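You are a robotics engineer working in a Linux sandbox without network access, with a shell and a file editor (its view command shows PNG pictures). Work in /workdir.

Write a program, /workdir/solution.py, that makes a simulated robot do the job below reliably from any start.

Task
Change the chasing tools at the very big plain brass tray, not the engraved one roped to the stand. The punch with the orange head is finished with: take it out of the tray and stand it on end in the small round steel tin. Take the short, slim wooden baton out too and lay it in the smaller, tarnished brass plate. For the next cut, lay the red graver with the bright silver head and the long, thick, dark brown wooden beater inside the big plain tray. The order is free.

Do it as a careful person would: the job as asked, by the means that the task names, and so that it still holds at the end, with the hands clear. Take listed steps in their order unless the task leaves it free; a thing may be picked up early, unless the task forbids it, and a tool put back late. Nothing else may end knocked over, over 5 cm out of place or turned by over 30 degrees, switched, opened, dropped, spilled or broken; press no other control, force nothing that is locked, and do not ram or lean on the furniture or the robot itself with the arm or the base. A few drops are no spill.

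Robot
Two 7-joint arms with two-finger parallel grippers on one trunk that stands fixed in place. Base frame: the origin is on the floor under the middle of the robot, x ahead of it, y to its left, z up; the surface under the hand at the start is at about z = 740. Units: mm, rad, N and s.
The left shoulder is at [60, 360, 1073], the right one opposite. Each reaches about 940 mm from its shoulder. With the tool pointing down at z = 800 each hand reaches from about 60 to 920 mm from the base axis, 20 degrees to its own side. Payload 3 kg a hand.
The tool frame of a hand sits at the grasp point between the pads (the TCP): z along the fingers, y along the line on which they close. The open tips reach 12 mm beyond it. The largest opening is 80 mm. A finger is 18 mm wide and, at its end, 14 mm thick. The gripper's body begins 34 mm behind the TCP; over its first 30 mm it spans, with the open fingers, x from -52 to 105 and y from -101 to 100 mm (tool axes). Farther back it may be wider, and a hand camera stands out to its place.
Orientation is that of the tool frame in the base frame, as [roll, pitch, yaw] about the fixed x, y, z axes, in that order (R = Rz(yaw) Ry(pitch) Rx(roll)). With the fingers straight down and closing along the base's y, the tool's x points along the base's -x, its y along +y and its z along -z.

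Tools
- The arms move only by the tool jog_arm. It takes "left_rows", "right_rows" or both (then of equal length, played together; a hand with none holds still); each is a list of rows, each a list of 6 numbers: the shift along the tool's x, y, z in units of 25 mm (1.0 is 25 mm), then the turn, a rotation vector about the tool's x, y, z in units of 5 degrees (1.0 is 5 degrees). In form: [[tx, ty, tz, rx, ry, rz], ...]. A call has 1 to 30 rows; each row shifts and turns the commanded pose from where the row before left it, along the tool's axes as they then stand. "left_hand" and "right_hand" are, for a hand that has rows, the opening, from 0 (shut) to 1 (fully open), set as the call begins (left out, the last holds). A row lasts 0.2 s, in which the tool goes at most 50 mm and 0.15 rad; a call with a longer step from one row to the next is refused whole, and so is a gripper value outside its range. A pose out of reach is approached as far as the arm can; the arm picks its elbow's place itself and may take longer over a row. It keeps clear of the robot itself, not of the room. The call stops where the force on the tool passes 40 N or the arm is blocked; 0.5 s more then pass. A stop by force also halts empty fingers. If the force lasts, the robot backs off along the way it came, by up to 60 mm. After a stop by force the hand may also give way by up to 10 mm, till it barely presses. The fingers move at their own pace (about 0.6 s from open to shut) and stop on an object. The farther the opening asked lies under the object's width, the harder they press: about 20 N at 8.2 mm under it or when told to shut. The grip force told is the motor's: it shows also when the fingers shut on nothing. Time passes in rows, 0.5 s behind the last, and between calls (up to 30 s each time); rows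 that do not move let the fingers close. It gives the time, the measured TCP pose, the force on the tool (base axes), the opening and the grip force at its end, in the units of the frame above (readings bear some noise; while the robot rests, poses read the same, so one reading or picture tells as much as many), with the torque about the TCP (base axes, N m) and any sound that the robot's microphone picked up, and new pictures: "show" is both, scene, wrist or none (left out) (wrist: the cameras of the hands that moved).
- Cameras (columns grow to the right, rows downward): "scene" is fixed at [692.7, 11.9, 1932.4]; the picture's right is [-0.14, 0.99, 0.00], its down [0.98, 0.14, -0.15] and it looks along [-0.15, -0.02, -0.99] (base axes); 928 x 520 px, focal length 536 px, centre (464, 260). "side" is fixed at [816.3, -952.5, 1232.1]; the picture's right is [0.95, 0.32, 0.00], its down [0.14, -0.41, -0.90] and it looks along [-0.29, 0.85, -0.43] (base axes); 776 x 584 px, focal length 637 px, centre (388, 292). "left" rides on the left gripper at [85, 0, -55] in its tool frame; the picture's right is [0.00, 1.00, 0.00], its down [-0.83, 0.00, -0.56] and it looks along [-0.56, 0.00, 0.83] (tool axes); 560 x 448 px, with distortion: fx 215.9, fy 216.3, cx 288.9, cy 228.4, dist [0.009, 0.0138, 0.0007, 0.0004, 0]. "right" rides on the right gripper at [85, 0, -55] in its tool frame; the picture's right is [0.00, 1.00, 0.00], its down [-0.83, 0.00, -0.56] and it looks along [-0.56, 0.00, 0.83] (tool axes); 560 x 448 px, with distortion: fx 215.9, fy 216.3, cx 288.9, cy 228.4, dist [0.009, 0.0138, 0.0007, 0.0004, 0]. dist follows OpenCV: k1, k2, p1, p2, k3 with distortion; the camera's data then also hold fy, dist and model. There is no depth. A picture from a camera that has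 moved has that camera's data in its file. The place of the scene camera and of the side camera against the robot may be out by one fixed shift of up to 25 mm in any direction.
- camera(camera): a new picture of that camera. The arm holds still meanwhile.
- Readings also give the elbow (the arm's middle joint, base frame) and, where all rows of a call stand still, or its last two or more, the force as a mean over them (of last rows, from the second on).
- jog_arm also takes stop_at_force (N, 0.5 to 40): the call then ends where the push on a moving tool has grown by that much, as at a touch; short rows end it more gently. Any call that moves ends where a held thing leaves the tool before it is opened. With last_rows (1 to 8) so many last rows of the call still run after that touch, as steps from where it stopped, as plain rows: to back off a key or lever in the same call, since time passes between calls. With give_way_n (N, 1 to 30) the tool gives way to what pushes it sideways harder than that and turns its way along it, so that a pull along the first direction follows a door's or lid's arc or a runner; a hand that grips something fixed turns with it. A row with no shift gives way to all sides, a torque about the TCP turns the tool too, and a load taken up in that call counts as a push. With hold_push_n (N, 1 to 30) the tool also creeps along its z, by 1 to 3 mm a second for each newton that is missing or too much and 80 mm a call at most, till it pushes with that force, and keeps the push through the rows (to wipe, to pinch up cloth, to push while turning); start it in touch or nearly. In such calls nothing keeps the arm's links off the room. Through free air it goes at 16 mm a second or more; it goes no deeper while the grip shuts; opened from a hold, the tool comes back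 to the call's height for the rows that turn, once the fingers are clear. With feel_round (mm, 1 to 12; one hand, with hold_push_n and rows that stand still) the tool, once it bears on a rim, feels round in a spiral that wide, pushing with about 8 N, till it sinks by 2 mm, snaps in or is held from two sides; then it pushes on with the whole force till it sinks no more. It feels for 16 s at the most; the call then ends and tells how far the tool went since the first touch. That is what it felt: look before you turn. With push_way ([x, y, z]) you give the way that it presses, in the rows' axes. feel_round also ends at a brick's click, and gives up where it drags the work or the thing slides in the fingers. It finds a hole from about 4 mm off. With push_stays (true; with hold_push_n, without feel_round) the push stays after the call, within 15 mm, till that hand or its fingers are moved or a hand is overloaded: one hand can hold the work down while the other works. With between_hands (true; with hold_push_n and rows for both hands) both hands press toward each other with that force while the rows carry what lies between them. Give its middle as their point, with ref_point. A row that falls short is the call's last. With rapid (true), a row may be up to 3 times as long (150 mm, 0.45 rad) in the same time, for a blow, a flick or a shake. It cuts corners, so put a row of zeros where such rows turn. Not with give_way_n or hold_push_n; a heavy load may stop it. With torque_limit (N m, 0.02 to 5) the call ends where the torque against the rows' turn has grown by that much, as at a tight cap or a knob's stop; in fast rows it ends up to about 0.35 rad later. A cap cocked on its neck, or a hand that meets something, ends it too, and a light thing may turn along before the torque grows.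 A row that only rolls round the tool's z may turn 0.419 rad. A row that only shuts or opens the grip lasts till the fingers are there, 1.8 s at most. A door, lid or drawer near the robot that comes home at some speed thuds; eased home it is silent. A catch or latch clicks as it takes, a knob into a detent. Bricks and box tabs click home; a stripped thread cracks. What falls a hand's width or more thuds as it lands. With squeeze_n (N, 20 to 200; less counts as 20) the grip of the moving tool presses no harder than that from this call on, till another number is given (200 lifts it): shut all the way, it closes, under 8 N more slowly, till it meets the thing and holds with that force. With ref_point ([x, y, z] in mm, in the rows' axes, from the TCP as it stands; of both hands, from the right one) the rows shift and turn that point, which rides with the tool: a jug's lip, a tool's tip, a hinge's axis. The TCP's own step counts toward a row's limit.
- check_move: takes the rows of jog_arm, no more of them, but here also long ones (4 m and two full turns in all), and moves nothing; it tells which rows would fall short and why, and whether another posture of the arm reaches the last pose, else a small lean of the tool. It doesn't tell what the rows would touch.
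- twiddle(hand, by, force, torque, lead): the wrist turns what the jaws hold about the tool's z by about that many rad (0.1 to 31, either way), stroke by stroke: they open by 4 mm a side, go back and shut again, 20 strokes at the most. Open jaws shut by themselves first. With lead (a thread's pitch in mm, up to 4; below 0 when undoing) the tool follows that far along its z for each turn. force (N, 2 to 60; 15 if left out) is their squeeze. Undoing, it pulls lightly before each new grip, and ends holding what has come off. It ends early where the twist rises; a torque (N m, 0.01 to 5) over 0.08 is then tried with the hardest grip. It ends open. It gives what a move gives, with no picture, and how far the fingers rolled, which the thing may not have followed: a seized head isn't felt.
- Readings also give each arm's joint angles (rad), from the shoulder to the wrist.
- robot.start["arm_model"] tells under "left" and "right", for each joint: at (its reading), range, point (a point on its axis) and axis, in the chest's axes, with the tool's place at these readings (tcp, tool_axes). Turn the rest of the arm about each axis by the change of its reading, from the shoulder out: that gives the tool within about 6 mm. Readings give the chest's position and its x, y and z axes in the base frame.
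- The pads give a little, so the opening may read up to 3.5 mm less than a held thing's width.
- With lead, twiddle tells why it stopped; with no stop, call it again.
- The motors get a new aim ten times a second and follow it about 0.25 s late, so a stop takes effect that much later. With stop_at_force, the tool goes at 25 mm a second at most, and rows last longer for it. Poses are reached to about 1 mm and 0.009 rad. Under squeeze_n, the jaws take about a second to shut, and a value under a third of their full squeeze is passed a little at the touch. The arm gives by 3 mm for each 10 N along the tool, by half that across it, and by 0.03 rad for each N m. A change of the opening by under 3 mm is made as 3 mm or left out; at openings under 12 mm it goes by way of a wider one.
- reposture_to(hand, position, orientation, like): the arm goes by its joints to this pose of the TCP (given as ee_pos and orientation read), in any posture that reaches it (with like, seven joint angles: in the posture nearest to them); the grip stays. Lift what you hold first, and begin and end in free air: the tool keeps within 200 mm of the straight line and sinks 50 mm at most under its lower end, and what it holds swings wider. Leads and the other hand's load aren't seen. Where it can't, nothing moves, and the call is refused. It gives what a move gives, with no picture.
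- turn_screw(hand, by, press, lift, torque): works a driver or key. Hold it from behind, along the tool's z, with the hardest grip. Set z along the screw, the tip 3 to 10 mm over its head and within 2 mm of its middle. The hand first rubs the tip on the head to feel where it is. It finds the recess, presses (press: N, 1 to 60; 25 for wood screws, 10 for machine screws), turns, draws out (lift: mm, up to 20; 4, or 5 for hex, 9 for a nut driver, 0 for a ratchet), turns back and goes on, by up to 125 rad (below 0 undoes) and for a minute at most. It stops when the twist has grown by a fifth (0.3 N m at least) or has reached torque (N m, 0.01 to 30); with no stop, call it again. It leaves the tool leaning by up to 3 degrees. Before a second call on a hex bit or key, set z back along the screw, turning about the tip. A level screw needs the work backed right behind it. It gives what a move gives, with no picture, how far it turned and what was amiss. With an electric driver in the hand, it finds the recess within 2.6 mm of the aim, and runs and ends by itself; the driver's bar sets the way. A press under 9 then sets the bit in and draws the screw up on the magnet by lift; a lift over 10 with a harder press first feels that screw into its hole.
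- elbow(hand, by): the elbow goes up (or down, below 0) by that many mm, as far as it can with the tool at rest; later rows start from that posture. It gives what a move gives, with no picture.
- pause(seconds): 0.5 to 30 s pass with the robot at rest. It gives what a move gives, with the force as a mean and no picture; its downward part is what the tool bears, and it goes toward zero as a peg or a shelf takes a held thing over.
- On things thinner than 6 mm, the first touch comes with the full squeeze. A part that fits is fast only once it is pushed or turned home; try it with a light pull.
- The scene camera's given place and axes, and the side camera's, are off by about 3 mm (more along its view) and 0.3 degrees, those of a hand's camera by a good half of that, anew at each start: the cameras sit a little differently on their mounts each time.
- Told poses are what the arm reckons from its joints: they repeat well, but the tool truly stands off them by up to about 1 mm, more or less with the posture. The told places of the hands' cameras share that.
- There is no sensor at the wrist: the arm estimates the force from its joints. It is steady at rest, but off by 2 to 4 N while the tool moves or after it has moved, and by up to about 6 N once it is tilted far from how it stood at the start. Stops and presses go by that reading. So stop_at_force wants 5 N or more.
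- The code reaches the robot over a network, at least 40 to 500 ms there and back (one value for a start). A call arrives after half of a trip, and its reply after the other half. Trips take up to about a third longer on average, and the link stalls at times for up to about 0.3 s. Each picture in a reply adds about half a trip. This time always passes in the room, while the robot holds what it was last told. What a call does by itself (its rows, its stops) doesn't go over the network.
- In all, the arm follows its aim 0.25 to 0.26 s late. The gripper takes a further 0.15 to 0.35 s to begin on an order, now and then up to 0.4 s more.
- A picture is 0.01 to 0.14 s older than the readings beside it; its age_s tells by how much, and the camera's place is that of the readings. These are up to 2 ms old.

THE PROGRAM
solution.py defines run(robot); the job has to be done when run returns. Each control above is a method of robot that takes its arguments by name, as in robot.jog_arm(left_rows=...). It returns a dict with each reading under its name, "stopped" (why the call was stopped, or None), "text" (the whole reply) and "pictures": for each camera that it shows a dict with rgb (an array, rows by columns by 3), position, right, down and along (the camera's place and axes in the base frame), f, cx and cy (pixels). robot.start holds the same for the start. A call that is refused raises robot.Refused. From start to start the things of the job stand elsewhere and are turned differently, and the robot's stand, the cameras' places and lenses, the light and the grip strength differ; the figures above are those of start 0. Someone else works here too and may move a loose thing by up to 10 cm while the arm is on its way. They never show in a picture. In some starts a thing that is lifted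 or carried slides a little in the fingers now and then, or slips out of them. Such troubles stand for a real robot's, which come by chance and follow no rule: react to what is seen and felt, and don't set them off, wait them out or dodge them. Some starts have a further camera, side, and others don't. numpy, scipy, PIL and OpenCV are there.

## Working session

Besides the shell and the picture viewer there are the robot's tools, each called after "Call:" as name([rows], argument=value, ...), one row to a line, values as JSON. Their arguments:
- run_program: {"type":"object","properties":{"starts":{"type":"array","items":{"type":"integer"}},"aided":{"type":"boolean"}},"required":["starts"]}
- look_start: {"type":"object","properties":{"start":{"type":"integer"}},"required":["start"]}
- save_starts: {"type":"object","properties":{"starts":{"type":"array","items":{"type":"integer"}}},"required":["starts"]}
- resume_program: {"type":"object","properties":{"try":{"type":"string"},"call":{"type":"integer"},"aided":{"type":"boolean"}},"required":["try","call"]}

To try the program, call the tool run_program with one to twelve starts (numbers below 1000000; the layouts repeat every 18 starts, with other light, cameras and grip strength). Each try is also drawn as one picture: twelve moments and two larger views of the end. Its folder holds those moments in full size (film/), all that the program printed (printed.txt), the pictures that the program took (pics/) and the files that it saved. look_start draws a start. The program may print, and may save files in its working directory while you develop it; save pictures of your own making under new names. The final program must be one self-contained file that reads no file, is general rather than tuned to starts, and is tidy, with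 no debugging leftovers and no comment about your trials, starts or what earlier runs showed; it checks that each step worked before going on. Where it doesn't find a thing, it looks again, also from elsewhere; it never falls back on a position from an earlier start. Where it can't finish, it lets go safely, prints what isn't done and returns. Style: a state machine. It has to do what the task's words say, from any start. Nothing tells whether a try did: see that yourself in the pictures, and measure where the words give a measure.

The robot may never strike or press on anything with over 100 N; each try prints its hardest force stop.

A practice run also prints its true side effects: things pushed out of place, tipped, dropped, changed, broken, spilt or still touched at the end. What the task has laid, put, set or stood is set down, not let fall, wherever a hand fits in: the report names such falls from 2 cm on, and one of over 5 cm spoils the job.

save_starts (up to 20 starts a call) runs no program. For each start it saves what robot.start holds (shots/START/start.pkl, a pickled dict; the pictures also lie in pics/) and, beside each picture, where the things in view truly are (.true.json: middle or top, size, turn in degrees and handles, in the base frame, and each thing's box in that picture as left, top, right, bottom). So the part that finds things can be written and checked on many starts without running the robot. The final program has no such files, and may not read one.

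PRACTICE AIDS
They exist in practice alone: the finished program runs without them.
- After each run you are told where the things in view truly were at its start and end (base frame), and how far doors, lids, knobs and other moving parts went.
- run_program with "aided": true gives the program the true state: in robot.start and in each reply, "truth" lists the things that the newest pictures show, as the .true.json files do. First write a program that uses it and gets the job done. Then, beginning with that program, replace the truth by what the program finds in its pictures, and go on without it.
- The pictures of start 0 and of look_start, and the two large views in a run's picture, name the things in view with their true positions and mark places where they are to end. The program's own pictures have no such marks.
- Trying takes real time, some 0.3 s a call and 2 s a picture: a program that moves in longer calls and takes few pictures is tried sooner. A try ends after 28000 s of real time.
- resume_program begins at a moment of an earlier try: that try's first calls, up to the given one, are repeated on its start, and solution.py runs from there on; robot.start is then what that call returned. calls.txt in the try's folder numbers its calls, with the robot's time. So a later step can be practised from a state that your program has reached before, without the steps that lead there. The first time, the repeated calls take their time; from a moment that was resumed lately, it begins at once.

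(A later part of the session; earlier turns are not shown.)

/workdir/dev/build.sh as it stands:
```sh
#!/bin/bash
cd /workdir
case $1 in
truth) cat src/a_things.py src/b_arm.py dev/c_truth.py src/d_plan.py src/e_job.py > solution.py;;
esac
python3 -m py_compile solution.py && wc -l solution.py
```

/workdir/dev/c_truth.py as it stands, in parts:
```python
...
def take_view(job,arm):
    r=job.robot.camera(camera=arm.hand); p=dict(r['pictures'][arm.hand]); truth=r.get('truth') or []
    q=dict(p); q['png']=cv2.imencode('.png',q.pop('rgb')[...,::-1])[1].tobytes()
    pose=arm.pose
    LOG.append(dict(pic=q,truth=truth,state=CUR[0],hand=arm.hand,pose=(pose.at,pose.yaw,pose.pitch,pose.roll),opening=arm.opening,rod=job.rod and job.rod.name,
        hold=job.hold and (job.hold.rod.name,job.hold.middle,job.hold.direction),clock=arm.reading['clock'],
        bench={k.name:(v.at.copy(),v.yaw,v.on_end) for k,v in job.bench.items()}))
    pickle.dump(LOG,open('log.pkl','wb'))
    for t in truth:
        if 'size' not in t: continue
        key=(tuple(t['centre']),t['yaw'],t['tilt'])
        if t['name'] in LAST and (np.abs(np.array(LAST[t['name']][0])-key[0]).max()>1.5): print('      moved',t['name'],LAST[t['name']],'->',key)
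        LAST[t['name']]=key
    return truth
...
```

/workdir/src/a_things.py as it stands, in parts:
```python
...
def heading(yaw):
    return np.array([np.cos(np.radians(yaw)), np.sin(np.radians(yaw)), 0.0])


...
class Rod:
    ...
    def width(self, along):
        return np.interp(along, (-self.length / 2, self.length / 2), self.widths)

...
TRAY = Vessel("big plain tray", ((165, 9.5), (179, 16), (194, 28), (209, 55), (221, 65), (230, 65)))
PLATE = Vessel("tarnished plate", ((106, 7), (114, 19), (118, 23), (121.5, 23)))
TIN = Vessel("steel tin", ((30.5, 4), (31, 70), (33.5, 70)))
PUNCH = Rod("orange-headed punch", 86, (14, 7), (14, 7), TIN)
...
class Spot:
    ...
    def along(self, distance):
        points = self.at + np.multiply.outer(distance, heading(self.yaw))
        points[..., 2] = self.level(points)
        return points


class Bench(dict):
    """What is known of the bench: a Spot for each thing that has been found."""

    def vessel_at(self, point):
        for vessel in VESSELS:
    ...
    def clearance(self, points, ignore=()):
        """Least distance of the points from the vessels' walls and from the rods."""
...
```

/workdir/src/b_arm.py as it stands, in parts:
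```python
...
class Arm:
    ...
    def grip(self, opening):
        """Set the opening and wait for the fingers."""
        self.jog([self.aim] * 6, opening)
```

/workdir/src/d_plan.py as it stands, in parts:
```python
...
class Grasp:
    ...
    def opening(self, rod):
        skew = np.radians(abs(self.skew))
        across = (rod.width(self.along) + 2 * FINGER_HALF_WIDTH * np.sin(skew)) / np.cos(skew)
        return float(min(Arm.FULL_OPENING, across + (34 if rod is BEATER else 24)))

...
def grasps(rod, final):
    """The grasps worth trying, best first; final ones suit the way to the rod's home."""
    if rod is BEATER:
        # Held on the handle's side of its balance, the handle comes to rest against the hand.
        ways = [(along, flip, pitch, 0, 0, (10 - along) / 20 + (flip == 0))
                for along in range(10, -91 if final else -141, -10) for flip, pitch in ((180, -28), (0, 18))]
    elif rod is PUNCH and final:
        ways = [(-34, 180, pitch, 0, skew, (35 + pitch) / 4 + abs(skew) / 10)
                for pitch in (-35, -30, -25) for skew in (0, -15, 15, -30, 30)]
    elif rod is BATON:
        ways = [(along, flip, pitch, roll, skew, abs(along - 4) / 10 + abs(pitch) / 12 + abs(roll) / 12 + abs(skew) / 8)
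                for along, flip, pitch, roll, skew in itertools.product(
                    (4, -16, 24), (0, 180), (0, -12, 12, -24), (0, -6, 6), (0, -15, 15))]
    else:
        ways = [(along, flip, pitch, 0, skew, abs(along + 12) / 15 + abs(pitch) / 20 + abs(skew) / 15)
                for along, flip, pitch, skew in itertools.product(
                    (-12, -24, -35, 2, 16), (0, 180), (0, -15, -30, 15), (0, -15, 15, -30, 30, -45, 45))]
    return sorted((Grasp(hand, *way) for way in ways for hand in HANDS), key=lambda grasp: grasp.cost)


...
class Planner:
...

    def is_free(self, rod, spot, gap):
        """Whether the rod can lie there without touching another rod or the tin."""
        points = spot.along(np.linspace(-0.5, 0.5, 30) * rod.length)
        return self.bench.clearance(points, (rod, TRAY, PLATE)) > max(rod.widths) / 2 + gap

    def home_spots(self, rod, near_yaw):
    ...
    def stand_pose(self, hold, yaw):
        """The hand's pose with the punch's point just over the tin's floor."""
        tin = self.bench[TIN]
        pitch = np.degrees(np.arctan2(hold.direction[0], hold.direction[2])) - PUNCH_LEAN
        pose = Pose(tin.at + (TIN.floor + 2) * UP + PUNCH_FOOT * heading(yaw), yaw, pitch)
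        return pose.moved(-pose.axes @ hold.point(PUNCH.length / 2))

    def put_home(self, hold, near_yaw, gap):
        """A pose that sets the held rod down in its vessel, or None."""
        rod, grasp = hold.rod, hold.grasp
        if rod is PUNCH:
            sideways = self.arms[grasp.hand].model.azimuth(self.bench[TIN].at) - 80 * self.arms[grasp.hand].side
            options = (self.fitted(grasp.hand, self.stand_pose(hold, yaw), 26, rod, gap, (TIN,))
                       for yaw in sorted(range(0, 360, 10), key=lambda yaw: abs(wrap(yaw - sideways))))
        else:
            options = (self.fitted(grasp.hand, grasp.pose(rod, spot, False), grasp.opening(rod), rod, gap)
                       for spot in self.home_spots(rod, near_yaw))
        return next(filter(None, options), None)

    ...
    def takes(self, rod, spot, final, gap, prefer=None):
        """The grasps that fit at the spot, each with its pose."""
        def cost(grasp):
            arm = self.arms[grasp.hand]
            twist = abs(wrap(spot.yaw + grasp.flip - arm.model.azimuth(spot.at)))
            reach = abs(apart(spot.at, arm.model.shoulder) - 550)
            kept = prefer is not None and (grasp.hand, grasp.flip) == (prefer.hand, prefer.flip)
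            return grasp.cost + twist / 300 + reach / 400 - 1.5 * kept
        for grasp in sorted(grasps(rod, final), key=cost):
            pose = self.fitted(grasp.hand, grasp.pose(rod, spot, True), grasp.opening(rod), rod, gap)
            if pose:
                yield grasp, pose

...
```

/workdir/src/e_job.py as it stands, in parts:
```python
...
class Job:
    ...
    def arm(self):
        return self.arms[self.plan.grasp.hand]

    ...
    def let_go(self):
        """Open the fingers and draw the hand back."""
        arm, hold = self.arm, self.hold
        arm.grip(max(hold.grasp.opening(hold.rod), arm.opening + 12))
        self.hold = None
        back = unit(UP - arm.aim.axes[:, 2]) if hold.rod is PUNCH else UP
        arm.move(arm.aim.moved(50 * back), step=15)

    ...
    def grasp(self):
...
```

Call:
resume_program(try="006_start0", call=46, aided=true)

```text
start 0: the program ran to its end; ended at 118 s after 17 calls; force stops 0; side effects: punch pot is still touched; picture: runs/007_start0/film.png
truly, at the start (base frame, mm): orange-headed punch middle [488.0, 240.0, 751.0], turned -90.0 degrees; punch tin middle [528.0, -122.0, 775.0], turned 108.0 degrees; short wooden baton middle [560.0, 130.0, 760.0], turned 0.0 degrees; tarnished brass plate middle [462.0, -370.0, 751.0], turned 159.0 degrees; red graver middle [430.0, -129.0, 745.0], turned 0.0 degrees; big blank tray middle [564.0, 240.0, 775.0], turned -90.0 degrees; dark wooden beater middle [826.0, -39.0, 766.0], turned 35.0 degrees; power bank middle [711.0, 536.0, 749.0], turned -180.0 degrees; power bank plug middle [761.0, 536.0, 749.0], turned -178.0 degrees; cream plastic dish middle [653.0, 623.0, 753.0], turned -90.0 degrees; phone clamp jaw middle [742.0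, 667.0, 817.0], slid to -0.1 (shut 0.0, open 18.0)
truly, at the end (base frame, mm): orange-headed punch middle [522.0, -108.0, 785.0], turned -165.0 degrees; punch tin middle [528.0, -123.0, 775.0], turned 108.0 degrees; short wooden baton middle [461.0, -370.0, 758.0], turned -1.0 degrees; tarnished brass plate middle [462.0, -370.0, 751.0], turned 159.0 degrees; red graver middle [430.0, -129.0, 745.0], turned 0.0 degrees; big blank tray middle [564.0, 240.0, 775.0], turned -90.0 degrees; dark wooden beater middle [826.0, -39.0, 766.0], turned 35.0 degrees; black-headed punch middle [852.0, -156.0, 744.0], turned 70.0 degrees
truly, parts that move: phone clamp jaw slides from 0 (shut) to 18 (open) mm: -0.1 at the start, -0.1 to -0.1 on the way, -0.1 at the end
clock: 99.0
left_ee_pos: [229.8, 649.6, 1099.5]
left_orientation: [-3.141, -0.006, -2.182]
left_force: [0.5, 2.0, 1.2]
left_ft_torque: [-0.15, 0.06, -0.14]
left_grip_width: 80.2
left_finger_force: 0.1
left_joint angles: [-0.567, -0.759, -0.405, 2.625, -0.29, 1.251, 0.187]
left_elbow: [-94.0, 300.0, 1354.1]
right_ee_pos: [525.0, -115.9, 823.7]
right_orientation: [-3.135, 0.78, -1.219]
right_force: [0.4, -0.4, 3.5]
right_ft_torque: [-0.39, -0.01, -0.05]
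right_grip_width: 12.5
right_finger_force: 19.8
right_joint angles: [-0.464, 0.614, 0.773, 2.243, 0.637, 0.632, -2.248]
right_elbow: [292.0, -411.8, 1297.1]
right joints allow a turn about the tool's z of: [4.538, -2.443]
chest position: [-0.0, 0.1, 1073.0]
chest axes: [[1.0, 0.0, 0.0], [0.0, 1.0, 0.0], [0.0, 0.0, 1.0]]
stopped in row 16 (right hand): the force on the tool changed by as much as was asked; the commanded pose now lies on the 
start [('ed punch', [524.0, -113.0, 786.0], -160.0, 9), ('unch tin', [528.0, -122.0, 775.0], 108.0, 0), ('ed punch', [852.0, -156.0, 744.0], 70.0, 87)]
17 101.9 16.7 [0.3, -0.1, 3.2] [525.0, -115.9, 823.7] None
17 [('ed punch', [523.0, -107.0, 785.0], -160.0, 17), ('unch tin', [528.0, -122.0, 775.0], 108.0, 0), ('ed punch', [852.0, -156.0, 744.0], 70.0, 87)]
22 104.6 21.7 [0.4, -0.3, 3.0] [525.0, -115.9, 823.7] None
22 [('ed punch', [523.0, -107.0, 785.0], -160.0, 17), ('unch tin', [528.0, -122.0, 775.0], 108.0, 0), ('ed punch', [852.0, -156.0, 744.0], 70.0, 87)]
27 107.3 26.6 [0.4, -0.2, 3.0] [525.0, -115.9, 823.7] None
27 [('ed punch', [523.0, -107.0, 785.0], -162.0, 18), ('unch tin', [528.0, -122.0, 775.0], 108.0, 0), ('ed punch', [852.0, -156.0, 744.0], 70.0, 87)]
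32 110.0 29.3 [0.3, -0.3, 2.1] [524.9, -115.8, 823.4] None
32 [('ed punch', [522.0, -107.0, 785.0], -165.0, 18), ('unch tin', [528.0, -122.0, 775.0], 108.0, 0), ('ed punch', [852.0, -156.0, 744.0], 70.0, 87)]
38 117.2 31.9 [0.4, -0.3, 1.9] [524.9, -115.7, 823.0] None
38 [('ed punch', [522.0, -108.0, 785.0], -165.0, 18), ('unch tin', [528.0, -123.0, 775.0], 108.0, 0), ('ed punch', [852.0, -156.0, 744.0], 70.0, 87)]
```

```bash
cd /workdir; python3 - <<'E'
s=open('src/d_plan.py').read()
s=s.replace("ways = [(-34, 180, pitch, 0, skew","ways = [(-37, 180, pitch, 0, skew")
s=s.replace("abs(along - 4) / 10","abs(along - 8) / 10").replace("(4, -16, 24), (0, 180)","(8, -10, 26), (0, 180)")
s=s.replace("self.stand_pose(hold, yaw), 26, rod, gap, (TIN,))","self.stand_pose(hold, yaw), 18, rod, gap, (TIN,))")
s=s.replace('''        for grasp in sorted(grasps(rod, final), key=cost):
            pose''','''        for grasp in sorted(grasps(rod, final), key=cost):
            if grasp.skew and not self.is_free(rod, spot.turned(grasp.skew, grasp.along), gap, (rod,)):
                continue
            pose''')
s=s.replace('''    def is_free(self, rod, spot, gap):
        """Whether the rod can lie there without touching another rod or the tin."""
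        points = spot.along(np.linspace(-0.5, 0.5, 30) * rod.length)
        return self.bench.clearance(points, (rod, TRAY, PLATE)) > max(rod.widths) / 2 + gap
''','''    def is_free(self, rod, spot, gap, ignore=(TRAY, PLATE)):
        """Whether the rod can lie there without touching the other things."""
        points = spot.along(np.linspace(-0.5, 0.5, 30) * rod.length)
        return self.bench.clearance(points, (rod, *ignore)) > max(rod.widths) / 2 + gap
''').replace("spot.turned(grasp.skew, grasp.along), gap, (rod,))","spot.turned(grasp.skew, grasp.along), gap, ())")
open('src/d_plan.py','w').write(s)
s=open('src/a_things.py').read()
s=s.replace('''        return points

''','''        return points

    def turned(self, angle, pivot):
        """The same rod, turned about a place on it."""
        return replace(self, at=self.along(pivot) - pivot * heading(self.yaw + angle), yaw=self.yaw + angle)

''',1)
open('src/a_things.py','w').write(s)
s=open('src/e_job.py').read()
s=s.replace('''        arm.grip(max(hold.grasp.opening(hold.rod), arm.opening + 12))
''','''        arm.grip(max(arm.opening, hold.rod.width(hold.grasp.along)) + (5 if hold.rod is PUNCH else 16))
''')
open('src/e_job.py','w').write(s)
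s=open('dev/c_truth.py').read()
s=s.replace("if 'size' not in t: continue","if 'size' not in t or t['name']=='black footed tray': continue")
open('dev/c_truth.py','w').write(s)
E
python3 dev/plantest.py 2>&1 | egrep "graver|STAGE|NONE" | cut -c1-200; dev/build.sh truth
```

```text
   graver   left  s -12 flip 180 p -15 r  0 sk -30 take y -120 | put [640.2 184.  766.9] y -150 p-15    0.2s
   graver   left  s -24 flip 180 p -15 r  0 sk   0 take y  -90 | put [579.8 178.  766.6] y -150 p-15    0.3s
   graver   left  s -24 flip 180 p -15 r  0 sk -15 take y -105 | put [579.8 228.  766.6] y -150 p-15    0.2s
   graver   left  s -12 flip 180 p   0 r  0 sk   0 take y  -90 | put [664.  191.4 764.1] y  -90 p  0    0.1s
   graver   left  s -12 flip 180 p -15 r  0 sk   0 take y  -90 | put [640.2 234.  766.9] y -150 p-15    0.1s
   graver   left  s -12 flip 180 p   0 r  0 sk -30 take y -120 | put [564.  241.4 764.1] y  -90 p  0    0.1s
   graver   left  s -24 flip 180 p -15 r  0 sk -15 take y -105 | put [579.8 178.  766.6] y -150 p-15    0.2s
   graver   left  s -12 flip 180 p   0 r  0 sk   0 take y  -90 | put [614.  241.4 764.1] y  -90 p  0    0.1s
   graver   left  s -12 flip 180 p -15 r  0 sk   0 take y  -90 | put [640.2 234.  766.9] y -150 p-15    0.1s
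   graver   left  s -12 flip 180 p -15 r  0 sk -15 take y -105 | put [640.2 284.  766.9] y -150 p-15    0.1s
   punch    left  s -12 flip 180 p   0 r  0 sk   0 take y -180 | put [546.7 342.8 761.9] y  -34 p  0  STAGE  0.3s
   graver   left  s -12 flip 180 p   0 r  0 sk   0 take y  -90 | put [477.4 428.  759.6] y  -90 p  0    0.1s
   graver   left  s -12 flip 180 p -15 r  0 sk -15 take y -105 | put [640.2 234.  766.9] y -150 p-15    0.1s
   graver   left  s -24 flip 180 p -15 r  0 sk -15 take y -105 | put [629.8 178.  766.6] y -150 p-15    0.2s
   graver   left  s -12 flip 180 p   0 r  0 sk   0 take y  -90 | put [614.  191.4 764.1] y  -90 p  0    0.1s
   graver   left  s -35 flip 180 p -15 r  0 sk -15 take y -105 | put [670.3 272.5 766.3] y -150 p-15    0.3s
   graver   left  s -12 flip 180 p -15 r  0 sk   0 take y  -90 | put [640.2 284.  766.9] y -150 p-15    0.1s
   graver   left  s   2 flip 180 p  15 r  0 sk  15 take y  -75 | put [615.  205.1 766.1] y -120 p 15    0.2s
   graver   left  s -12 flip 180 p -15 r  0 sk   0 take y  -90 | put [640.2 184.  766.9] y -150 p-15    0.1s
890 solution.py
```

Call:
run_program(starts=[1,2,3,4,5,6], aided=true)

```text
start 1: the program ran to its end; ended at 235 s after 112 calls; force stops 0; side effects: none; picture: runs/008_start1/film.png
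truly, at the start (base frame, mm): orange-headed punch middle [438.0, 240.0, 751.0], turned -90.0 degrees; punch tin middle [505.0, -101.0, 775.0], turned 22.0 degrees; short wooden baton middle [510.0, 130.0, 760.0], turned 0.0 degrees; tarnished brass plate middle [390.0, -340.0, 751.0], turned 167.0 degrees; red graver middle [380.0, -129.0, 745.0], turned 0.0 degrees; big blank tray middle [514.0, 240.0, 775.0], turned -90.0 degrees; dark wooden beater middle [776.0, -39.0, 766.0], turned 35.0 degrees; black footed tray middle [796.0, -444.0, 799.0], turned 0.0 degrees; black footed tray middle [797.0, -442.0, 782.0], turned -45.0 degrees; black-headed punch middle [802.0, -155.0, 744.0], turned 70.0 degrees; black footed tray middle [798.0, -440.0, 765.0], turned -90.0 degrees; power bank middle [661.0, 536.0, 749.0], turned -180.0 degrees
truly, at the end (base frame, mm): orange-headed punch middle [500.0, -83.0, 786.0], turned -161.0 degrees; punch tin middle [505.0, -101.0, 775.0], turned 22.0 degrees; short wooden baton middle [389.0, -339.0, 758.0], turned 0.0 degrees; tarnished brass plate middle [390.0, -340.0, 751.0], turned 167.0 degrees; red graver middle [598.0, 194.0, 757.0], turned -61.0 degrees; big blank tray middle [514.0, 240.0, 775.0], turned -90.0 degrees; dark wooden beater middle [519.0, 244.0, 771.0], turned 35.0 degrees
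at [401.2 240.2 841.9] y180 p-35 w79.9 Grasp(hand='right', along=-37, flip=180, pitch=-35, roll=0, skew=0, cost=0.0) stage False
[  97.6] CARRY orange-headed punch right at [400.9 241.2 786. ] y180 p-35 w12.9
      moved orange-headed punch ((438.0, 240.0, 751.0), -90.0, 89) -> ((500.0, -87.0, 915.0), -160.0, 5)
[ 103.9] SET_DOWN orange-headed punch right at [502.1 -93.2 952.3] y110 p45 w12.9
[ 114.4] touch -2.0 orange-headed punch right at [503.1 -93.8 824.5] y110 p45 w12.9
[ 118.1] CONFIRM orange-headed punch right at [ 509.  -111.6  871.4] y110 p45 w18.8
      moved orange-headed punch ((500.0, -87.0, 915.0), -160.0, 5) -> ((500.0, -83.0, 786.0), -161.0, 12)
[ 122.1] CHOOSE orange-headed punch right at [ 509.4 -111.3  959.9] y110 p-10 w79.9
[ 122.1] APPROACH dark beater left at [ 229.2  650.6 1097.8] y55 p-0 w79.9
[ 138.5] GRASP dark beater left at [782.6 -35.  851.8] y-145 p-28 w79.9 Grasp(hand='left', along=10, flip=180, pitch=-28, roll=0, skew=0, cost=0.0) stage False
[ 148.1] CARRY dark beater left at [783.8 -35.4 797.3] y-145 p-28 w47.9
      moved dark wooden beater ((776.0, -39.0, 766.0), 35.0, 0) -> ((518.0, 244.0, 889.0), 35.0, 11)
[ 158.8] SET_DOWN dark beater left at [522.1 246.1 898.1] y-145 p-28 w47.5
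[ 165.9] touch 8.9 dark beater left at [522.5 246.  784.1] y-145 p-28 w47.5
[ 169.9] CONFIRM dark beater left at [522.8 245.8 833.2] y-145 p-28 w63.7
      moved dark wooden beater ((518.0, 244.0, 889.0), 35.0, 11) -> ((519.0, 244.0, 771.0), 35.0, 2)
[ 171.5] CHOOSE dark beater left at [522.3 245.2 959.6] y-145 p-28 w79.5
[ 171.5] APPROACH red graver left at [522.3 245.2 959.6] y-145 p-28 w79.5
[ 177.9] GRASP red graver left at [ 381.  -154.   833.6] y-90 p-15 w79.5 Grasp(hand='left', along=-24, flip=180, pitch=-15, roll=0, skew=0, cost=1.55) stage False
[ 189.2] CARRY red graver left at [ 380.8 -154.2  780.4] y-90 p-15 w13.2
      moved red graver ((380.0, -129.0, 745.0), 0.0, 87) -> ((600.0, 190.0, 873.0), -60.0, 87)
[ 195.9] SET_DOWN red graver left at [579.9 178.2 882.8] y-150 p-15 w13.2
[ 204.4] touch -0.7 red graver left at [580.1 177.5 765.9] y-150 p-15 w13.2
[ 208.3] CONFIRM red graver left at [579.5 178.  815.8] y-150 p-15 w30.4
      moved red graver ((600.0, 190.0, 873.0), -60.0, 87) -> ((598.0, 194.0, 757.0), -61.0, 89)
[ 210.1] CHOOSE red graver left at [579.7 177.8 960.5] y-150 p-15 w79.9
[ 210.1] SURVEY red graver left at [579.7 177.8 960.5] y-150 p-15 w79.9
[ 229.8] FINISH red graver left at [ 228.8  649.8 1101. ] y55 p0 w79.9

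start 2: the program ran to its end; ended at 539 s after 224 calls; force stops 0; side effects: none; picture: runs/008_start2/film.png
truly, at the start (base frame, mm): orange-headed punch middle [438.0, 290.0, 751.0], turned -90.0 degrees; punch tin middle [459.0, -63.0, 775.0], turned -166.0 degrees; short wooden baton middle [510.0, 180.0, 760.0], turned 0.0 degrees; tarnished brass plate middle [426.0, -322.0, 751.0], turned 17.0 degrees; red graver middle [380.0, -79.0, 745.0], turned 0.0 degrees; big blank tray middle [514.0, 290.0, 775.0], turned -90.0 degrees; dark wooden beater middle [776.0, 11.0, 766.0], turned 35.0 degrees; black footed tray middle [796.0, -395.0, 799.0], turned 0.0 degrees; black-headed punch middle [802.0, -106.0, 744.0], turned 70.0 degrees; black footed tray middle [797.0, -392.0, 782.0], turned -45.0 degrees; power bank middle [661.0, 586.0, 749.0], turned -180.0 degrees; black footed tray middle [798.0, -390.0, 765.0], turned -90.0 degrees
truly, at the end (base frame, mm): orange-headed punch middle [450.0, -49.0, 785.0], turned -150.0 degrees; punch tin middle [459.0, -63.0, 775.0], turned -166.0 degrees; short wooden baton middle [425.0, -321.0, 758.0], turned 0.0 degrees; tarnished brass plate middle [426.0, -322.0, 751.0], turned 17.0 degrees; red graver middle [594.0, 341.0, 757.0], turned 1.0 degrees; big blank tray middle [514.0, 290.0, 775.0], turned -90.0 degrees; dark wooden beater middle [776.0, 11.0, 766.0], turned 35.0 degrees
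truly, parts that move: phone clamp jaw slides from 0 (shut) to 18 (open) mm: -0.1 at the start, -0.1 to -0.1 on the way, -0.1 at the end
.2 917.8] y-145 p-28 w80.1
[ 247.4] SURVEY dark beater left at [763.7  50.2 917.8] y-145 p-28 w80.1
[ 274.0] CHOOSE dark beater left at [ 229.2  649.7 1100.2] y55 p-0 w80.1
[ 274.0] APPROACH dark beater left at [ 229.2  649.7 1100.2] y55 p-0 w80.1
APPROACH: left hand fell short of its goal
[ 291.1] RECOVER dark beater left at [765.6  52.1 917.4] y-144 p-28 w80.1
[ 291.1] SURVEY dark beater left at [765.6  52.1 917.4] y-144 p-28 w80.1
[ 316.5] CHOOSE dark beater left at [ 230.   649.4 1099.7] y55 p0 w80.1
[ 316.5] APPROACH dark beater left at [ 230.   649.4 1099.7] y55 p0 w80.1
APPROACH: left hand fell short of its goal
[ 335.2] RECOVER dark beater left at [763.   48.7 910.6] y-145 p-28 w80.1
[ 335.2] SURVEY dark beater left at [763.   48.7 910.6] y-145 p-28 w80.1
[ 361.7] CHOOSE dark beater left at [ 229.9  650.8 1098.8] y55 p-0 w80.1
[ 361.7] APPROACH dark beater left at [ 229.9  650.8 1098.8] y55 p-0 w80.1
APPROACH: left hand fell short of its goal
[ 380.6] RECOVER dark beater left at [764.8  50.2 917.4] y-145 p-28 w80.1
[ 380.6] SURVEY dark beater left at [764.8  50.2 917.4] y-145 p-28 w80.1
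[ 407.1] CHOOSE dark beater left at [ 230.   650.  1100.4] y55 p0 w80.1
[ 407.1] APPROACH dark beater left at [ 230.   650.  1100.4] y55 p0 w80.1
APPROACH: left hand fell short of its goal
[ 425.9] RECOVER dark beater left at [763.   49.  919.6] y-145 p-28 w80.1
[ 425.9] SURVEY dark beater left at [763.   49.  919.6] y-145 p-28 w80.1
[ 451.8] CHOOSE red graver left at [ 229.7  649.4 1100.2] y55 p-0 w80.1
[ 451.8] APPROACH red graver left at [ 229.7  649.4 1100.2] y55 p-0 w80.1
[ 470.2] GRASP red graver left at [379.4 -91.7 836. ] y-105 p-30 w80.1 Grasp(hand='left', along=-12, flip=180, pitch=-30, roll=0, skew=-15, cost=2.5) stage False
[ 483.3] CARRY red graver left at [379.2 -91.  781.5] y-105 p-30 w11.7
      moved red graver ((380.0, -79.0, 745.0), 0.0, 87) -> ((600.0, 341.0, 873.0), 1.0, 87)
[ 491.0] SET_DOWN red graver left at [600.4 328.5 884.2] y-90 p-30 w11.7
[ 501.4] touch -0.4 red graver left at [600.7 328.7 767.9] y-90 p-30 w11.7
[ 506.8] CONFIRM red graver left at [599.9 328.5 816. ] y-90 p-30 w28.8
      moved red graver ((600.0, 341.0, 873.0), 1.0, 87) -> ((594.0, 341.0, 757.0), 1.0, 87)
[ 508.9] CHOOSE red graver left at [599.8 328.4 958.8] y-90 p-30 w80.1
[ 508.9] SURVEY red graver left at [599.8 328.4 958.8] y-90 p-30 w80.1
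[ 531.5] FINISH red graver left at [ 228.4  649.4 1098.4] y55 p0 w80.1
Not done: the dark beater is not in the big plain tray.

start 3: the program ran to its end; ended at 228 s after 109 calls; force stops 0; side effects: none; picture: runs/008_start3/film.png
truly, at the start (base frame, mm): orange-headed punch middle [538.0, 290.0, 751.0], turned -90.0 degrees; punch tin middle [657.0, -80.0, 775.0], turned -90.0 degrees; short wooden baton middle [610.0, 180.0, 760.0], turned 0.0 degrees; tarnished brass plate middle [516.0, -320.0, 751.0], turned -165.0 degrees; red graver middle [480.0, -79.0, 745.0], turned 0.0 degrees; big blank tray middle [614.0, 290.0, 775.0], turned -90.0 degrees; dark wooden beater middle [876.0, 11.0, 766.0], turned 35.0 degrees; black footed tray middle [896.0, -395.0, 799.0], turned 0.0 degrees; black footed tray middle [897.0, -392.0, 782.0], turned -45.0 degrees; black footed tray middle [898.0, -390.0, 765.0], turned -90.0 degrees; black-headed punch middle [902.0, -106.0, 744.0], turned 70.0 degrees
truly, at the end (base frame, mm): orange-headed punch middle [652.0, -65.0, 786.0], turned -161.0 degrees; punch tin middle [658.0, -80.0, 775.0], turned -90.0 degrees; short wooden baton middle [516.0, -320.0, 758.0], turned 0.0 degrees; tarnished brass plate middle [516.0, -320.0, 751.0], turned -165.0 degrees; red graver middle [659.0, 204.0, 756.0], turned 0.0 degrees; big blank tray middle [614.0, 290.0, 775.0], turned -90.0 degrees; dark wooden beater middle [612.0, 290.0, 770.0], turned 35.0 degrees
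.9] GRASP orange-headed punch right at [500.7 290.1 842.3] y180 p-35 w80.0 Grasp(hand='right', along=-37, flip=180, pitch=-35, roll=0, skew=0, cost=0.0) stage False
[  80.0] CARRY orange-headed punch right at [500.4 290.6 786. ] y180 p-35 w12.9
      moved orange-headed punch ((538.0, 290.0, 751.0), -90.0, 89) -> ((653.0, -68.0, 914.0), -160.0, 9)
[  86.6] SET_DOWN orange-headed punch right at [654.1 -71.4 952.8] y110 p45 w12.9
[  97.8] touch -1.9 orange-headed punch right at [654.8 -72.6 824.6] y110 p44 w12.9
[ 101.7] CONFIRM orange-headed punch right at [661.3 -90.7 871.1] y110 p44 w18.7
      moved orange-headed punch ((653.0, -68.0, 914.0), -160.0, 9) -> ((652.0, -65.0, 786.0), -161.0, 16)
[ 105.8] CHOOSE orange-headed punch right at [661.6 -90.5 960.7] y110 p-10 w80.0
[ 105.8] APPROACH dark beater right at [661.6 -90.5 960.7] y110 p-10 w80.0
[ 112.6] GRASP dark beater right at [842.9 -11.3 848.8] y215 p-28 w80.0 Grasp(hand='right', along=-40, flip=180, pitch=-28, roll=0, skew=0, cost=2.5) stage False
[ 122.8] CARRY dark beater right at [843.2 -11.  793. ] y215 p-28 w44.1
      moved dark wooden beater ((876.0, 11.0, 766.0), 35.0, 0) -> ((613.0, 289.0, 891.0), 35.0, 6)
[ 132.2] SET_DOWN dark beater right at [581.  265.9 897. ] y215 p-28 w44.1
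[ 141.4] touch 1.1 dark beater right at [579.9 266.8 772.8] y215 p-29 w44.1
[ 145.4] CONFIRM dark beater right at [580.5 266.7 822.6] y215 p-28 w60.1
      moved dark wooden beater ((613.0, 289.0, 891.0), 35.0, 6) -> ((612.0, 290.0, 770.0), 35.0, 2)
[ 147.3] CHOOSE dark beater right at [582.1 267.5 960.2] y215 p-28 w80.0
[ 147.3] APPROACH red graver left at [ 230.1  649.5 1100.2] y55 p0 w80.0
[ 169.7] GRASP red graver left at [480.8 -91.  833.9] y-90 p-0 w80.0 Grasp(hand='left', along=-12, flip=180, pitch=0, roll=0, skew=0, cost=0.0) stage False
[ 181.4] CARRY red graver left at [480.3 -91.2 777.7] y-90 p-0 w12.1
      moved red graver ((480.0, -79.0, 745.0), 0.0, 87) -> ((664.0, 204.0, 874.0), 0.0, 87)
[ 187.5] SET_DOWN red graver left at [664.1 191.7 882.1] y-90 p-0 w12.1
[ 196.5] touch -0.4 red graver left at [664.9 191.1 763.7] y-90 p-0 w12.1
[ 200.6] CONFIRM red graver left at [664.4 191.1 813.6] y-90 p-0 w29.2
      moved red graver ((664.0, 204.0, 874.0), 0.0, 87) -> ((659.0, 204.0, 756.0), 0.0, 87)
[ 202.4] CHOOSE red graver left at [665.2 191.2 959.9] y-90 p-0 w79.6
[ 202.4] SURVEY red graver left at [665.2 191.2 959.9] y-90 p-0 w79.6
[ 222.2] FINISH red graver left at [ 229.2  649.9 1100.2] y55 p0 w79.6

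start 4: the program ran to its end; ended at 152 s after 93 calls; force stops 0; side effects: none; picture: runs/008_start4/film.png
truly, at the start (base frame, mm): orange-headed punch middle [488.0, 290.0, 751.0], turned -90.0 degrees; punch tin middle [515.0, -24.0, 775.0], turned 139.0 degrees; short wooden baton middle [560.0, 180.0, 760.0], turned 0.0 degrees; tarnished brass plate middle [454.0, -331.0, 751.0], turned -178.0 degrees; red graver middle [430.0, -79.0, 745.0], turned 0.0 degrees; big blank tray middle [564.0, 290.0, 775.0], turned -90.0 degrees; dark wooden beater middle [826.0, 11.0, 766.0], turned 35.0 degrees; black-headed punch middle [852.0, -105.0, 744.0], turned 70.0 degrees
truly, at the end (base frame, mm): orange-headed punch middle [488.0, 290.0, 751.0], turned -90.0 degrees; punch tin middle [515.0, -24.0, 775.0], turned 139.0 degrees; short wooden baton middle [455.0, -331.0, 758.0], turned 110.0 degrees; tarnished brass plate middle [454.0, -331.0, 751.0], turned -178.0 degrees; red graver middle [430.0, -79.0, 745.0], turned 0.0 degrees; big blank tray middle [564.0, 290.0, 775.0], turned -90.0 degrees; dark wooden beater middle [826.0, 11.0, 766.0], turned 35.0 degrees
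-55 p0 w79.9
SURVEY: left hand fell short of its goal
[ 101.9] RECOVER orange-headed punch right at [ 229.1 -649.6 1099.9] y-55 p-0 w79.9
[ 101.9] SURVEY orange-headed punch right at [ 229.1 -649.6 1099.9] y-55 p-0 w79.9
SURVEY: left hand fell short of its goal
[ 106.2] RECOVER orange-headed punch right at [ 231.  -649.9 1099.7] y-55 p0 w79.9
[ 106.2] SURVEY orange-headed punch right at [ 231.  -649.9 1099.7] y-55 p0 w79.9
SURVEY: left hand fell short of its goal
[ 111.1] RECOVER orange-headed punch right at [ 229.7 -650.5 1100.8] y-55 p0 w79.9
[ 111.1] SURVEY orange-headed punch right at [ 229.7 -650.5 1100.8] y-55 p0 w79.9
SURVEY: left hand fell short of its goal
[ 115.4] RECOVER orange-headed punch right at [ 229.7 -650.4 1099.9] y-55 p0 w79.9
[ 115.4] SURVEY orange-headed punch right at [ 229.7 -650.4 1099.9] y-55 p0 w79.9
SURVEY: left hand fell short of its goal
[ 119.7] RECOVER orange-headed punch right at [ 230.2 -649.5 1099.9] y-55 p-0 w79.9
[ 119.7] SURVEY orange-headed punch right at [ 230.2 -649.5 1099.9] y-55 p-0 w79.9
SURVEY: left hand fell short of its goal
[ 123.9] RECOVER orange-headed punch right at [ 230.1 -649.4 1099.9] y-55 p-0 w79.9
[ 123.9] SURVEY orange-headed punch right at [ 230.1 -649.4 1099.9] y-55 p-0 w79.9
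SURVEY: left hand fell short of its goal
[ 128.3] RECOVER orange-headed punch right at [ 230.1 -650.8 1099.7] y-55 p0 w79.9
[ 128.3] SURVEY orange-headed punch right at [ 230.1 -650.8 1099.7] y-55 p0 w79.9
SURVEY: left hand fell short of its goal
[ 133.2] RECOVER orange-headed punch right at [ 229.4 -649.8 1099.8] y-55 p0 w79.9
[ 133.2] SURVEY orange-headed punch right at [ 229.4 -649.8 1099.8] y-55 p0 w79.9
SURVEY: left hand fell short of its goal
[ 138.1] RECOVER orange-headed punch right at [ 230.4 -650.1 1100.2] y-55 p-0 w79.9
[ 138.1] SURVEY orange-headed punch right at [ 230.4 -650.1 1100.2] y-55 p-0 w79.9
SURVEY: left hand fell short of its goal
[ 142.4] RECOVER orange-headed punch right at [ 230.1 -650.1 1100.2] y-55 p-0 w79.9
[ 142.4] SURVEY orange-headed punch right at [ 230.1 -650.1 1100.2] y-55 p-0 w79.9
SURVEY: left hand fell short of its goal
[ 146.7] RECOVER orange-headed punch right at [ 230.1 -649.5 1099.8] y-55 p0 w79.9
[ 146.7] SURVEY orange-headed punch right at [ 230.1 -649.5 1099.8] y-55 p0 w79.9
SURVEY: left hand fell short of its goal
Not done: the orange-headed punch is not in the steel tin.
Not done: the dark beater is not in the big plain tray.
Not done: the red graver is not in the big plain tray.

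start 5: the program ran to its end; ended at 219 s after 107 calls; force stops 0; side effects: none; picture: runs/008_start5/film.png
truly, at the start (base frame, mm): orange-headed punch middle [438.0, 340.0, 751.0], turned -90.0 degrees; punch tin middle [516.0, -30.0, 775.0], turned 2.0 degrees; short wooden baton middle [510.0, 230.0, 760.0], turned 0.0 degrees; tarnished brass plate middle [424.0, -404.0, 751.0], turned 5.0 degrees; red graver middle [380.0, -29.0, 745.0], turned 0.0 degrees; big blank tray middle [514.0, 340.0, 775.0], turned -90.0 degrees; dark wooden beater middle [776.0, 61.0, 766.0], turned 35.0 degrees; black footed tray middle [796.0, -345.0, 799.0], turned 0.0 degrees; black-headed punch middle [802.0, -56.0, 744.0], turned 70.0 degrees; black footed tray middle [797.0, -342.0, 782.0], turned -45.0 degrees; black footed tray middle [798.0, -340.0, 765.0], turned -90.0 degrees
truly, at the end (base frame, mm): orange-headed punch middle [507.0, -16.0, 786.0], turned -151.0 degrees; punch tin middle [516.0, -30.0, 775.0], turned 2.0 degrees; short wooden baton middle [425.0, -403.0, 758.0], turned 0.0 degrees; tarnished brass plate middle [424.0, -404.0, 751.0], turned 5.0 degrees; red graver middle [558.0, 257.0, 756.0], turned 2.0 degrees; big blank tray middle [514.0, 340.0, 775.0], turned -90.0 degrees; dark wooden beater middle [514.0, 342.0, 771.0], turned 45.0 degrees
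[  68.2] GRASP orange-headed punch right at [401.1 339.4 842.9] y180 p-36 w79.9 Grasp(hand='right', along=-37, flip=180, pitch=-35, roll=0, skew=0, cost=0.0) stage False
[  79.7] CARRY orange-headed punch right at [401.1 340.2 788.4] y180 p-36 w12.6
      moved orange-headed punch ((438.0, 340.0, 751.0), -90.0, 89) -> ((508.0, -19.0, 915.0), -150.0, 8)
[  86.3] SET_DOWN orange-headed punch right at [510.4 -22.9 954. ] y120 p45 w12.6
[  97.5] touch -1.4 orange-headed punch right at [511.6 -23.  825.1] y120 p44 w12.6
[ 101.4] CONFIRM orange-headed punch right at [521.  -40.5 871.4] y120 p44 w18.5
      moved orange-headed punch ((508.0, -19.0, 915.0), -150.0, 8) -> ((507.0, -16.0, 786.0), -151.0, 15)
[ 105.6] CHOOSE orange-headed punch right at [522.2 -40.4 960.4] y120 p-10 w79.9
[ 105.6] APPROACH dark beater left at [ 229.3  650.  1100. ] y55 p0 w79.9
[ 122.8] GRASP dark beater left at [784.4  68.  850.7] y-145 p-28 w79.9 Grasp(hand='left', along=10, flip=180, pitch=-28, roll=0, skew=0, cost=0.0) stage False
[ 132.4] CARRY dark beater left at [784.9  68.1 795.8] y-145 p-28 w48.5
      moved dark wooden beater ((776.0, 61.0, 766.0), 35.0, 0) -> ((514.0, 341.0, 891.0), 45.0, 0)
[ 142.1] SET_DOWN dark beater left at [519.9 347.2 898.3] y-135 p-28 w48.1
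[ 150.2] touch 4.0 dark beater left at [520.6 347.3 779.2] y-135 p-28 w48.1
[ 154.4] CONFIRM dark beater left at [520.1 347.1 829.4] y-135 p-28 w64.0
      moved dark wooden beater ((514.0, 341.0, 891.0), 45.0, 0) -> ((514.0, 342.0, 771.0), 45.0, 2)
[ 156.0] CHOOSE dark beater left at [520.4 347.1 960. ] y-135 p-28 w79.9
[ 156.0] APPROACH red graver left at [520.4 347.1 960. ] y-135 p-28 w79.9
[ 162.1] GRASP red graver left at [378.5 -41.2 834. ] y-120 p0 w79.9 Grasp(hand='left', along=-12, flip=180, pitch=0, roll=0, skew=-30, cost=2.0) stage False
[ 174.1] CARRY red graver left at [378.8 -41.  778.1] y-120 p0 w12.6
      moved red graver ((380.0, -29.0, 745.0), 0.0, 87) -> ((564.0, 257.0, 873.0), 2.0, 87)
[ 180.1] SET_DOWN red graver left at [564.4 242.4 881.2] y-90 p0 w12.6
[ 189.0] touch -0.4 red graver left at [564.4 242.1 763.8] y-90 p0 w12.6
[ 193.0] CONFIRM red graver left at [564.1 242.3 813.8] y-90 p0 w29.2
      moved red graver ((564.0, 257.0, 873.0), 2.0, 87) -> ((558.0, 257.0, 756.0), 2.0, 87)
[ 194.8] CHOOSE red graver left at [564.  241.8 960. ] y-90 p0 w79.9
[ 194.8] SURVEY red graver left at [564.  241.8 960. ] y-90 p0 w79.9
[ 213.3] FINISH red graver left at [ 228.2  649.4 1099.4] y55 p0 w79.9

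start 6: the program ran to its end; ended at 270 s after 108 calls; force stops 0; side effects: none; picture: runs/008_start6/film.png
truly, at the start (base frame, mm): orange-headed punch middle [438.0, 240.0, 751.0], turned -90.0 degrees; punch tin middle [482.0, -115.0, 775.0], turned -15.0 degrees; short wooden baton middle [510.0, 130.0, 760.0], turned 0.0 degrees; tarnished brass plate middle [438.0, -391.0, 751.0], turned -170.0 degrees; red graver middle [380.0, -129.0, 745.0], turned 0.0 degrees; big blank tray middle [514.0, 240.0, 775.0], turned -90.0 degrees; dark wooden beater middle [776.0, -39.0, 766.0], turned 35.0 degrees; black-headed punch middle [802.0, -156.0, 744.0], turned 70.0 degrees; black footed tray middle [796.0, -445.0, 799.0], turned 0.0 degrees; black footed tray middle [797.0, -442.0, 782.0], turned -45.0 degrees; black footed tray middle [798.0, -440.0, 765.0], turned -90.0 degrees; power bank middle [661.0, 536.0, 749.0], turned -180.0 degrees; power bank plug middle [711.0, 536.0, 749.0], turned -178.0 degrees
truly, at the end (base frame, mm): orange-headed punch middle [476.0, -100.0, 785.0], turned -161.0 degrees; punch tin middle [482.0, -115.0, 775.0], turned -15.0 degrees; short wooden baton middle [443.0, -391.0, 758.0], turned 0.0 degrees; tarnished brass plate middle [438.0, -391.0, 751.0], turned -170.0 degrees; red graver middle [598.0, 195.0, 757.0], turned -61.0 degrees; big blank tray middle [514.0, 240.0, 775.0], turned -90.0 degrees; dark wooden beater middle [514.0, 241.0, 770.0], turned 35.0 degrees
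.4] y180 p-35 w79.8 Grasp(hand='right', along=-37, flip=180, pitch=-35, roll=0, skew=0, cost=0.0) stage False
[  94.8] CARRY orange-headed punch right at [399.7 240.  786.3] y180 p-35 w12.9
      moved orange-headed punch ((438.0, 240.0, 751.0), -90.0, 89) -> ((477.0, -105.0, 913.0), -160.0, 10)
[ 101.9] SET_DOWN orange-headed punch right at [ 478.6 -108.   952.8] y110 p44 w12.9
[ 114.0] touch -0.3 orange-headed punch right at [ 479.  -108.1  826.2] y110 p44 w12.9
[ 118.9] CONFIRM orange-headed punch right at [ 485.  -125.9  872.7] y110 p45 w18.9
      moved orange-headed punch ((477.0, -105.0, 913.0), -160.0, 10) -> ((476.0, -100.0, 785.0), -161.0, 17)
[ 123.7] CHOOSE orange-headed punch right at [ 485.6 -126.2  960.1] y110 p-10 w80.1
[ 123.7] APPROACH dark beater right at [ 485.6 -126.2  960.1] y110 p-10 w80.1
[ 131.4] GRASP dark beater right at [784.5 -33.8 848.7] y215 p-28 w80.1 Grasp(hand='right', along=10, flip=180, pitch=-28, roll=0, skew=0, cost=0.0) stage False
[ 143.6] CARRY dark beater right at [784.1 -33.7 794. ] y215 p-28 w48.3
      moved dark wooden beater ((776.0, -39.0, 766.0), 35.0, 0) -> ((516.0, 240.0, 895.0), 35.0, 0)
[ 153.9] SET_DOWN dark beater right at [523.2 245.4 898.1] y215 p-28 w48.3
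[ 165.0] touch -0.3 dark beater right at [521.9 245.6 774.9] y215 p-28 w48.3
[ 169.8] CONFIRM dark beater right at [521.9 245.4 823.8] y215 p-28 w64.0
      moved dark wooden beater ((516.0, 240.0, 895.0), 35.0, 0) -> ((514.0, 241.0, 770.0), 35.0, 2)
[ 172.0] CHOOSE dark beater right at [522.2 244.  959.8] y215 p-28 w80.1
[ 172.0] APPROACH red graver left at [ 230.4  651.3 1099.7] y55 p-0 w80.1
[ 197.0] GRASP red graver left at [ 378.9 -153.2  836.2] y-105 p-15 w80.1 Grasp(hand='left', along=-24, flip=180, pitch=-15, roll=0, skew=-15, cost=2.55) stage False
[ 211.3] CARRY red graver left at [ 378.9 -154.   779.8] y-105 p-15 w12.9
      moved red graver ((380.0, -129.0, 745.0), 0.0, 87) -> ((601.0, 190.0, 874.0), -60.0, 87)
[ 218.8] SET_DOWN red graver left at [580.7 177.8 884.9] y-150 p-15 w12.9
[ 230.2] touch -0.7 red graver left at [580.9 178.2 765.9] y-150 p-15 w12.9
[ 235.0] CONFIRM red graver left at [580.4 177.7 814.7] y-150 p-15 w30.1
      moved red graver ((601.0, 190.0, 874.0), -60.0, 87) -> ((598.0, 195.0, 757.0), -61.0, 89)
[ 237.1] CHOOSE red graver left at [580.8 178.8 959.4] y-150 p-15 w79.8
[ 237.1] SURVEY red graver left at [580.8 178.8 959.4] y-150 p-15 w79.8
[ 262.8] FINISH red graver left at [ 229.5  650.9 1099.2] y55 p-0 w79.8
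```

```bash
cd /workdir; grep -n -B6 -A2 -m1 "fell short" runs/008_start2/printed.txt | cut -c1-170; grep -n -B12 -A2 -m1 "fell short" runs/008_start4/printed.txt | cut -c1-200; awk '$2>100 && $2<135' runs/008_start2/calls.txt | paste - - - -;  awk '$2>20 && $2<100' runs/008_start4/calls.txt | paste - - - - -; ls runs/008_start2
```

```text
16-[ 119.9] SET_DOWN orange-headed punch right at [452.6 -55.6 952.3] y120 p45 w12.6
17-[ 131.6] touch -1.3 orange-headed punch right at [453.  -57.2 825.2] y120 p45 w12.6
18-[ 136.1] CONFIRM orange-headed punch right at [462.2 -73.5 871.1] y120 p45 w18.6
19-      moved orange-headed punch ((451.0, -53.0, 914.0), -150.0, 9) -> ((450.0, -49.0, 785.0), -150.0, 16)
20-[ 140.7] CHOOSE orange-headed punch right at [462.5 -72.7 959.5] y120 p-10 w80.1
21-[ 140.7] APPROACH dark beater left at [ 230.2  650.5 1100.6] y55 p0 w80.1
22:APPROACH: left hand fell short of its goal
23-[ 162.1] RECOVER dark beater left at [764.5  50.3 919.1] y-145 p-28 w80.1
24-[ 162.1] SURVEY dark beater left at [764.5  50.3 919.1] y-145 p-28 w80.1
1-[   0.0] SURVEY 
2-[  22.4] CHOOSE short baton left at [ 230.1  649.7 1099.6] y55 p0 w79.9
3-[  22.4] APPROACH short baton left at [ 230.1  649.7 1099.6] y55 p0 w79.9
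4-[  36.1] GRASP short baton left at [567.2 180.  847.2] y0 p-0 w79.9 Grasp(hand='left', along=8, flip=0, pitch=0, roll=-6, skew=0, cost=0.5) stage False
5-[  46.5] CARRY short baton left at [567.8 180.6 792.4] y0 p-0 w26.2
6-      moved short wooden baton ((560.0, 180.0, 760.0), 0.0, 2) -> ((455.0, -331.0, 881.0), 110.0, 4)
7-[  58.8] SET_DOWN short baton left at [ 452.3 -322.4  887.7] y-250 p0 w26.2
8-[  68.0] touch 1.0 short baton left at [ 452.1 -323.2  766.2] y-250 p-0 w25.8
9-[  72.5] CONFIRM short baton left at [ 451.6 -323.1  815.9] y-250 p0 w41.8
10-      moved short wooden baton ((455.0, -331.0, 881.0), 110.0, 4) -> ((455.0, -331.0, 758.0), 110.0, 0)
11-[  74.6] CHOOSE short baton left at [ 452.  -324.1  960.2] y-250 p0 w79.9
12-[  74.6] APPROACH orange-headed punch right at [ 229.3 -649.6 1099.5] y-55 p0 w79.9
13:APPROACH: left hand fell short of its goal
14-[  87.9] RECOVER orange-headed punch right at [ 229.3 -649.6 1099.5] y-55 p0 w79.9
15-[  87.9] SURVEY orange-headed punch right at [ 229.3 -649.6 1099.5] y-55 p0 w79.9
41 100.1 s camera	42 102.2 s jog_arm	43 104.5 s jog_arm	44 107.3 s jog_arm
45 108.8 s jog_arm	46 111.2 s jog_arm	47 113.3 s jog_arm	48 115.5 s jog_arm
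49 119.9 s jog_arm	50 120.3 s camera	51 122.0 s jog_arm	52 127.4 s jog_arm
53 131.6 s jog_arm	54 134.0 s jog_arm		
9 22.4 s jog_arm	10 22.7 s camera	11 28.6 s jog_arm	12 33.6 s jog_arm	13 33.9 s camera
14 36.1 s jog_arm	15 36.4 s camera	16 38.2 s jog_arm	17 41.2 s jog_arm	18 42.1 s jog_arm
19 44.5 s jog_arm	20 46.5 s jog_arm	21 48.7 s jog_arm	22 55.4 s jog_arm	23 58.8 s jog_arm
24 59.0 s camera	25 60.4 s jog_arm	26 62.4 s jog_arm	27 64.6 s jog_arm	28 68.0 s jog_arm
29 70.6 s jog_arm	30 72.5 s jog_arm	31 74.6 s jog_arm	32 74.9 s camera	33 77.0 s jog_arm
34 78.2 s jog_arm	35 82.7 s jog_arm	36 86.2 s jog_arm	37 87.9 s jog_arm	38 89.9 s jog_arm
39 91.5 s jog_arm	40 92.4 s jog_arm	41 93.4 s jog_arm	42 94.8 s jog_arm	43 95.7 s jog_arm
44 96.7 s jog_arm	45 97.6 s jog_arm	46 99.0 s jog_arm		
calls.txt
film
film.png
log.pkl
pics
printed.txt
solution.py
```

```bash
cd /workdir; cat > solution.py <<'E'
def run(robot):
    print('\n'.join(l for l in robot.start['text'].split('\n') if l.startswith('left') or 'row' in l or 'short' in l))
E
awk '$2>140 && $2<165' runs/008_start2/calls.txt | paste - - - -
```

```text
57 140.7 s jog_arm	58 141.1 s camera	59 148.3 s jog_arm	60 149.6 s jog_arm
61 157.0 s jog_arm	62 157.4 s camera	63 160.0 s jog_arm	64 161.0 s jog_arm
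65 162.1 s jog_arm	66 163.6 s jog_arm	67 164.8 s jog_arm	
```

Call:
resume_program(try="008_start4", call=35)

```text
start 4: the program ran to its end; ended at 83 s after 0 calls; force stops 0; side effects: none; picture: runs/009_start4/film.png
truly, at the start (base frame, mm): orange-headed punch middle [488.0, 290.0, 751.0], turned -90.0 degrees; punch tin middle [515.0, -24.0, 775.0], turned 139.0 degrees; short wooden baton middle [560.0, 180.0, 760.0], turned 0.0 degrees; tarnished brass plate middle [454.0, -331.0, 751.0], turned -178.0 degrees; red graver middle [430.0, -79.0, 745.0], turned 0.0 degrees; big blank tray middle [564.0, 290.0, 775.0], turned -90.0 degrees; dark wooden beater middle [826.0, 11.0, 766.0], turned 35.0 degrees; black-headed punch middle [852.0, -105.0, 744.0], turned 70.0 degrees
truly, at the end (base frame, mm): orange-headed punch middle [488.0, 290.0, 751.0], turned -90.0 degrees; punch tin middle [515.0, -24.0, 775.0], turned 139.0 degrees; short wooden baton middle [455.0, -331.0, 758.0], turned 110.0 degrees; tarnished brass plate middle [454.0, -331.0, 751.0], turned -178.0 degrees; red graver middle [430.0, -79.0, 745.0], turned 0.0 degrees; big blank tray middle [564.0, 290.0, 775.0], turned -90.0 degrees; dark wooden beater middle [826.0, 11.0, 766.0], turned 35.0 degrees
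left_ee_pos: [655.2, 144.9, 1053.2]
left_orientation: [3.14, 0.004, -1.536]
left_force: [0.8, 0.4, -0.4]
left_ft_torque: [-0.1, 0.11, -0.04]
left_grip_width: 79.9
left_finger_force: 0.0
left_joint angles: [-0.606, 1.597, 2.002, 1.649, -1.564, 2.005, -3.639]
left_elbow: [363.0, 479.0, 1099.1]
left hand out of reach, approached as far as the arm can: row 14 (row 14: joint 7 at its end (1 is at the shoulder); short by 12.0 mm and 0.017 rad)
left joints allow a turn about the tool's z of: [0.0, -5.585]
```

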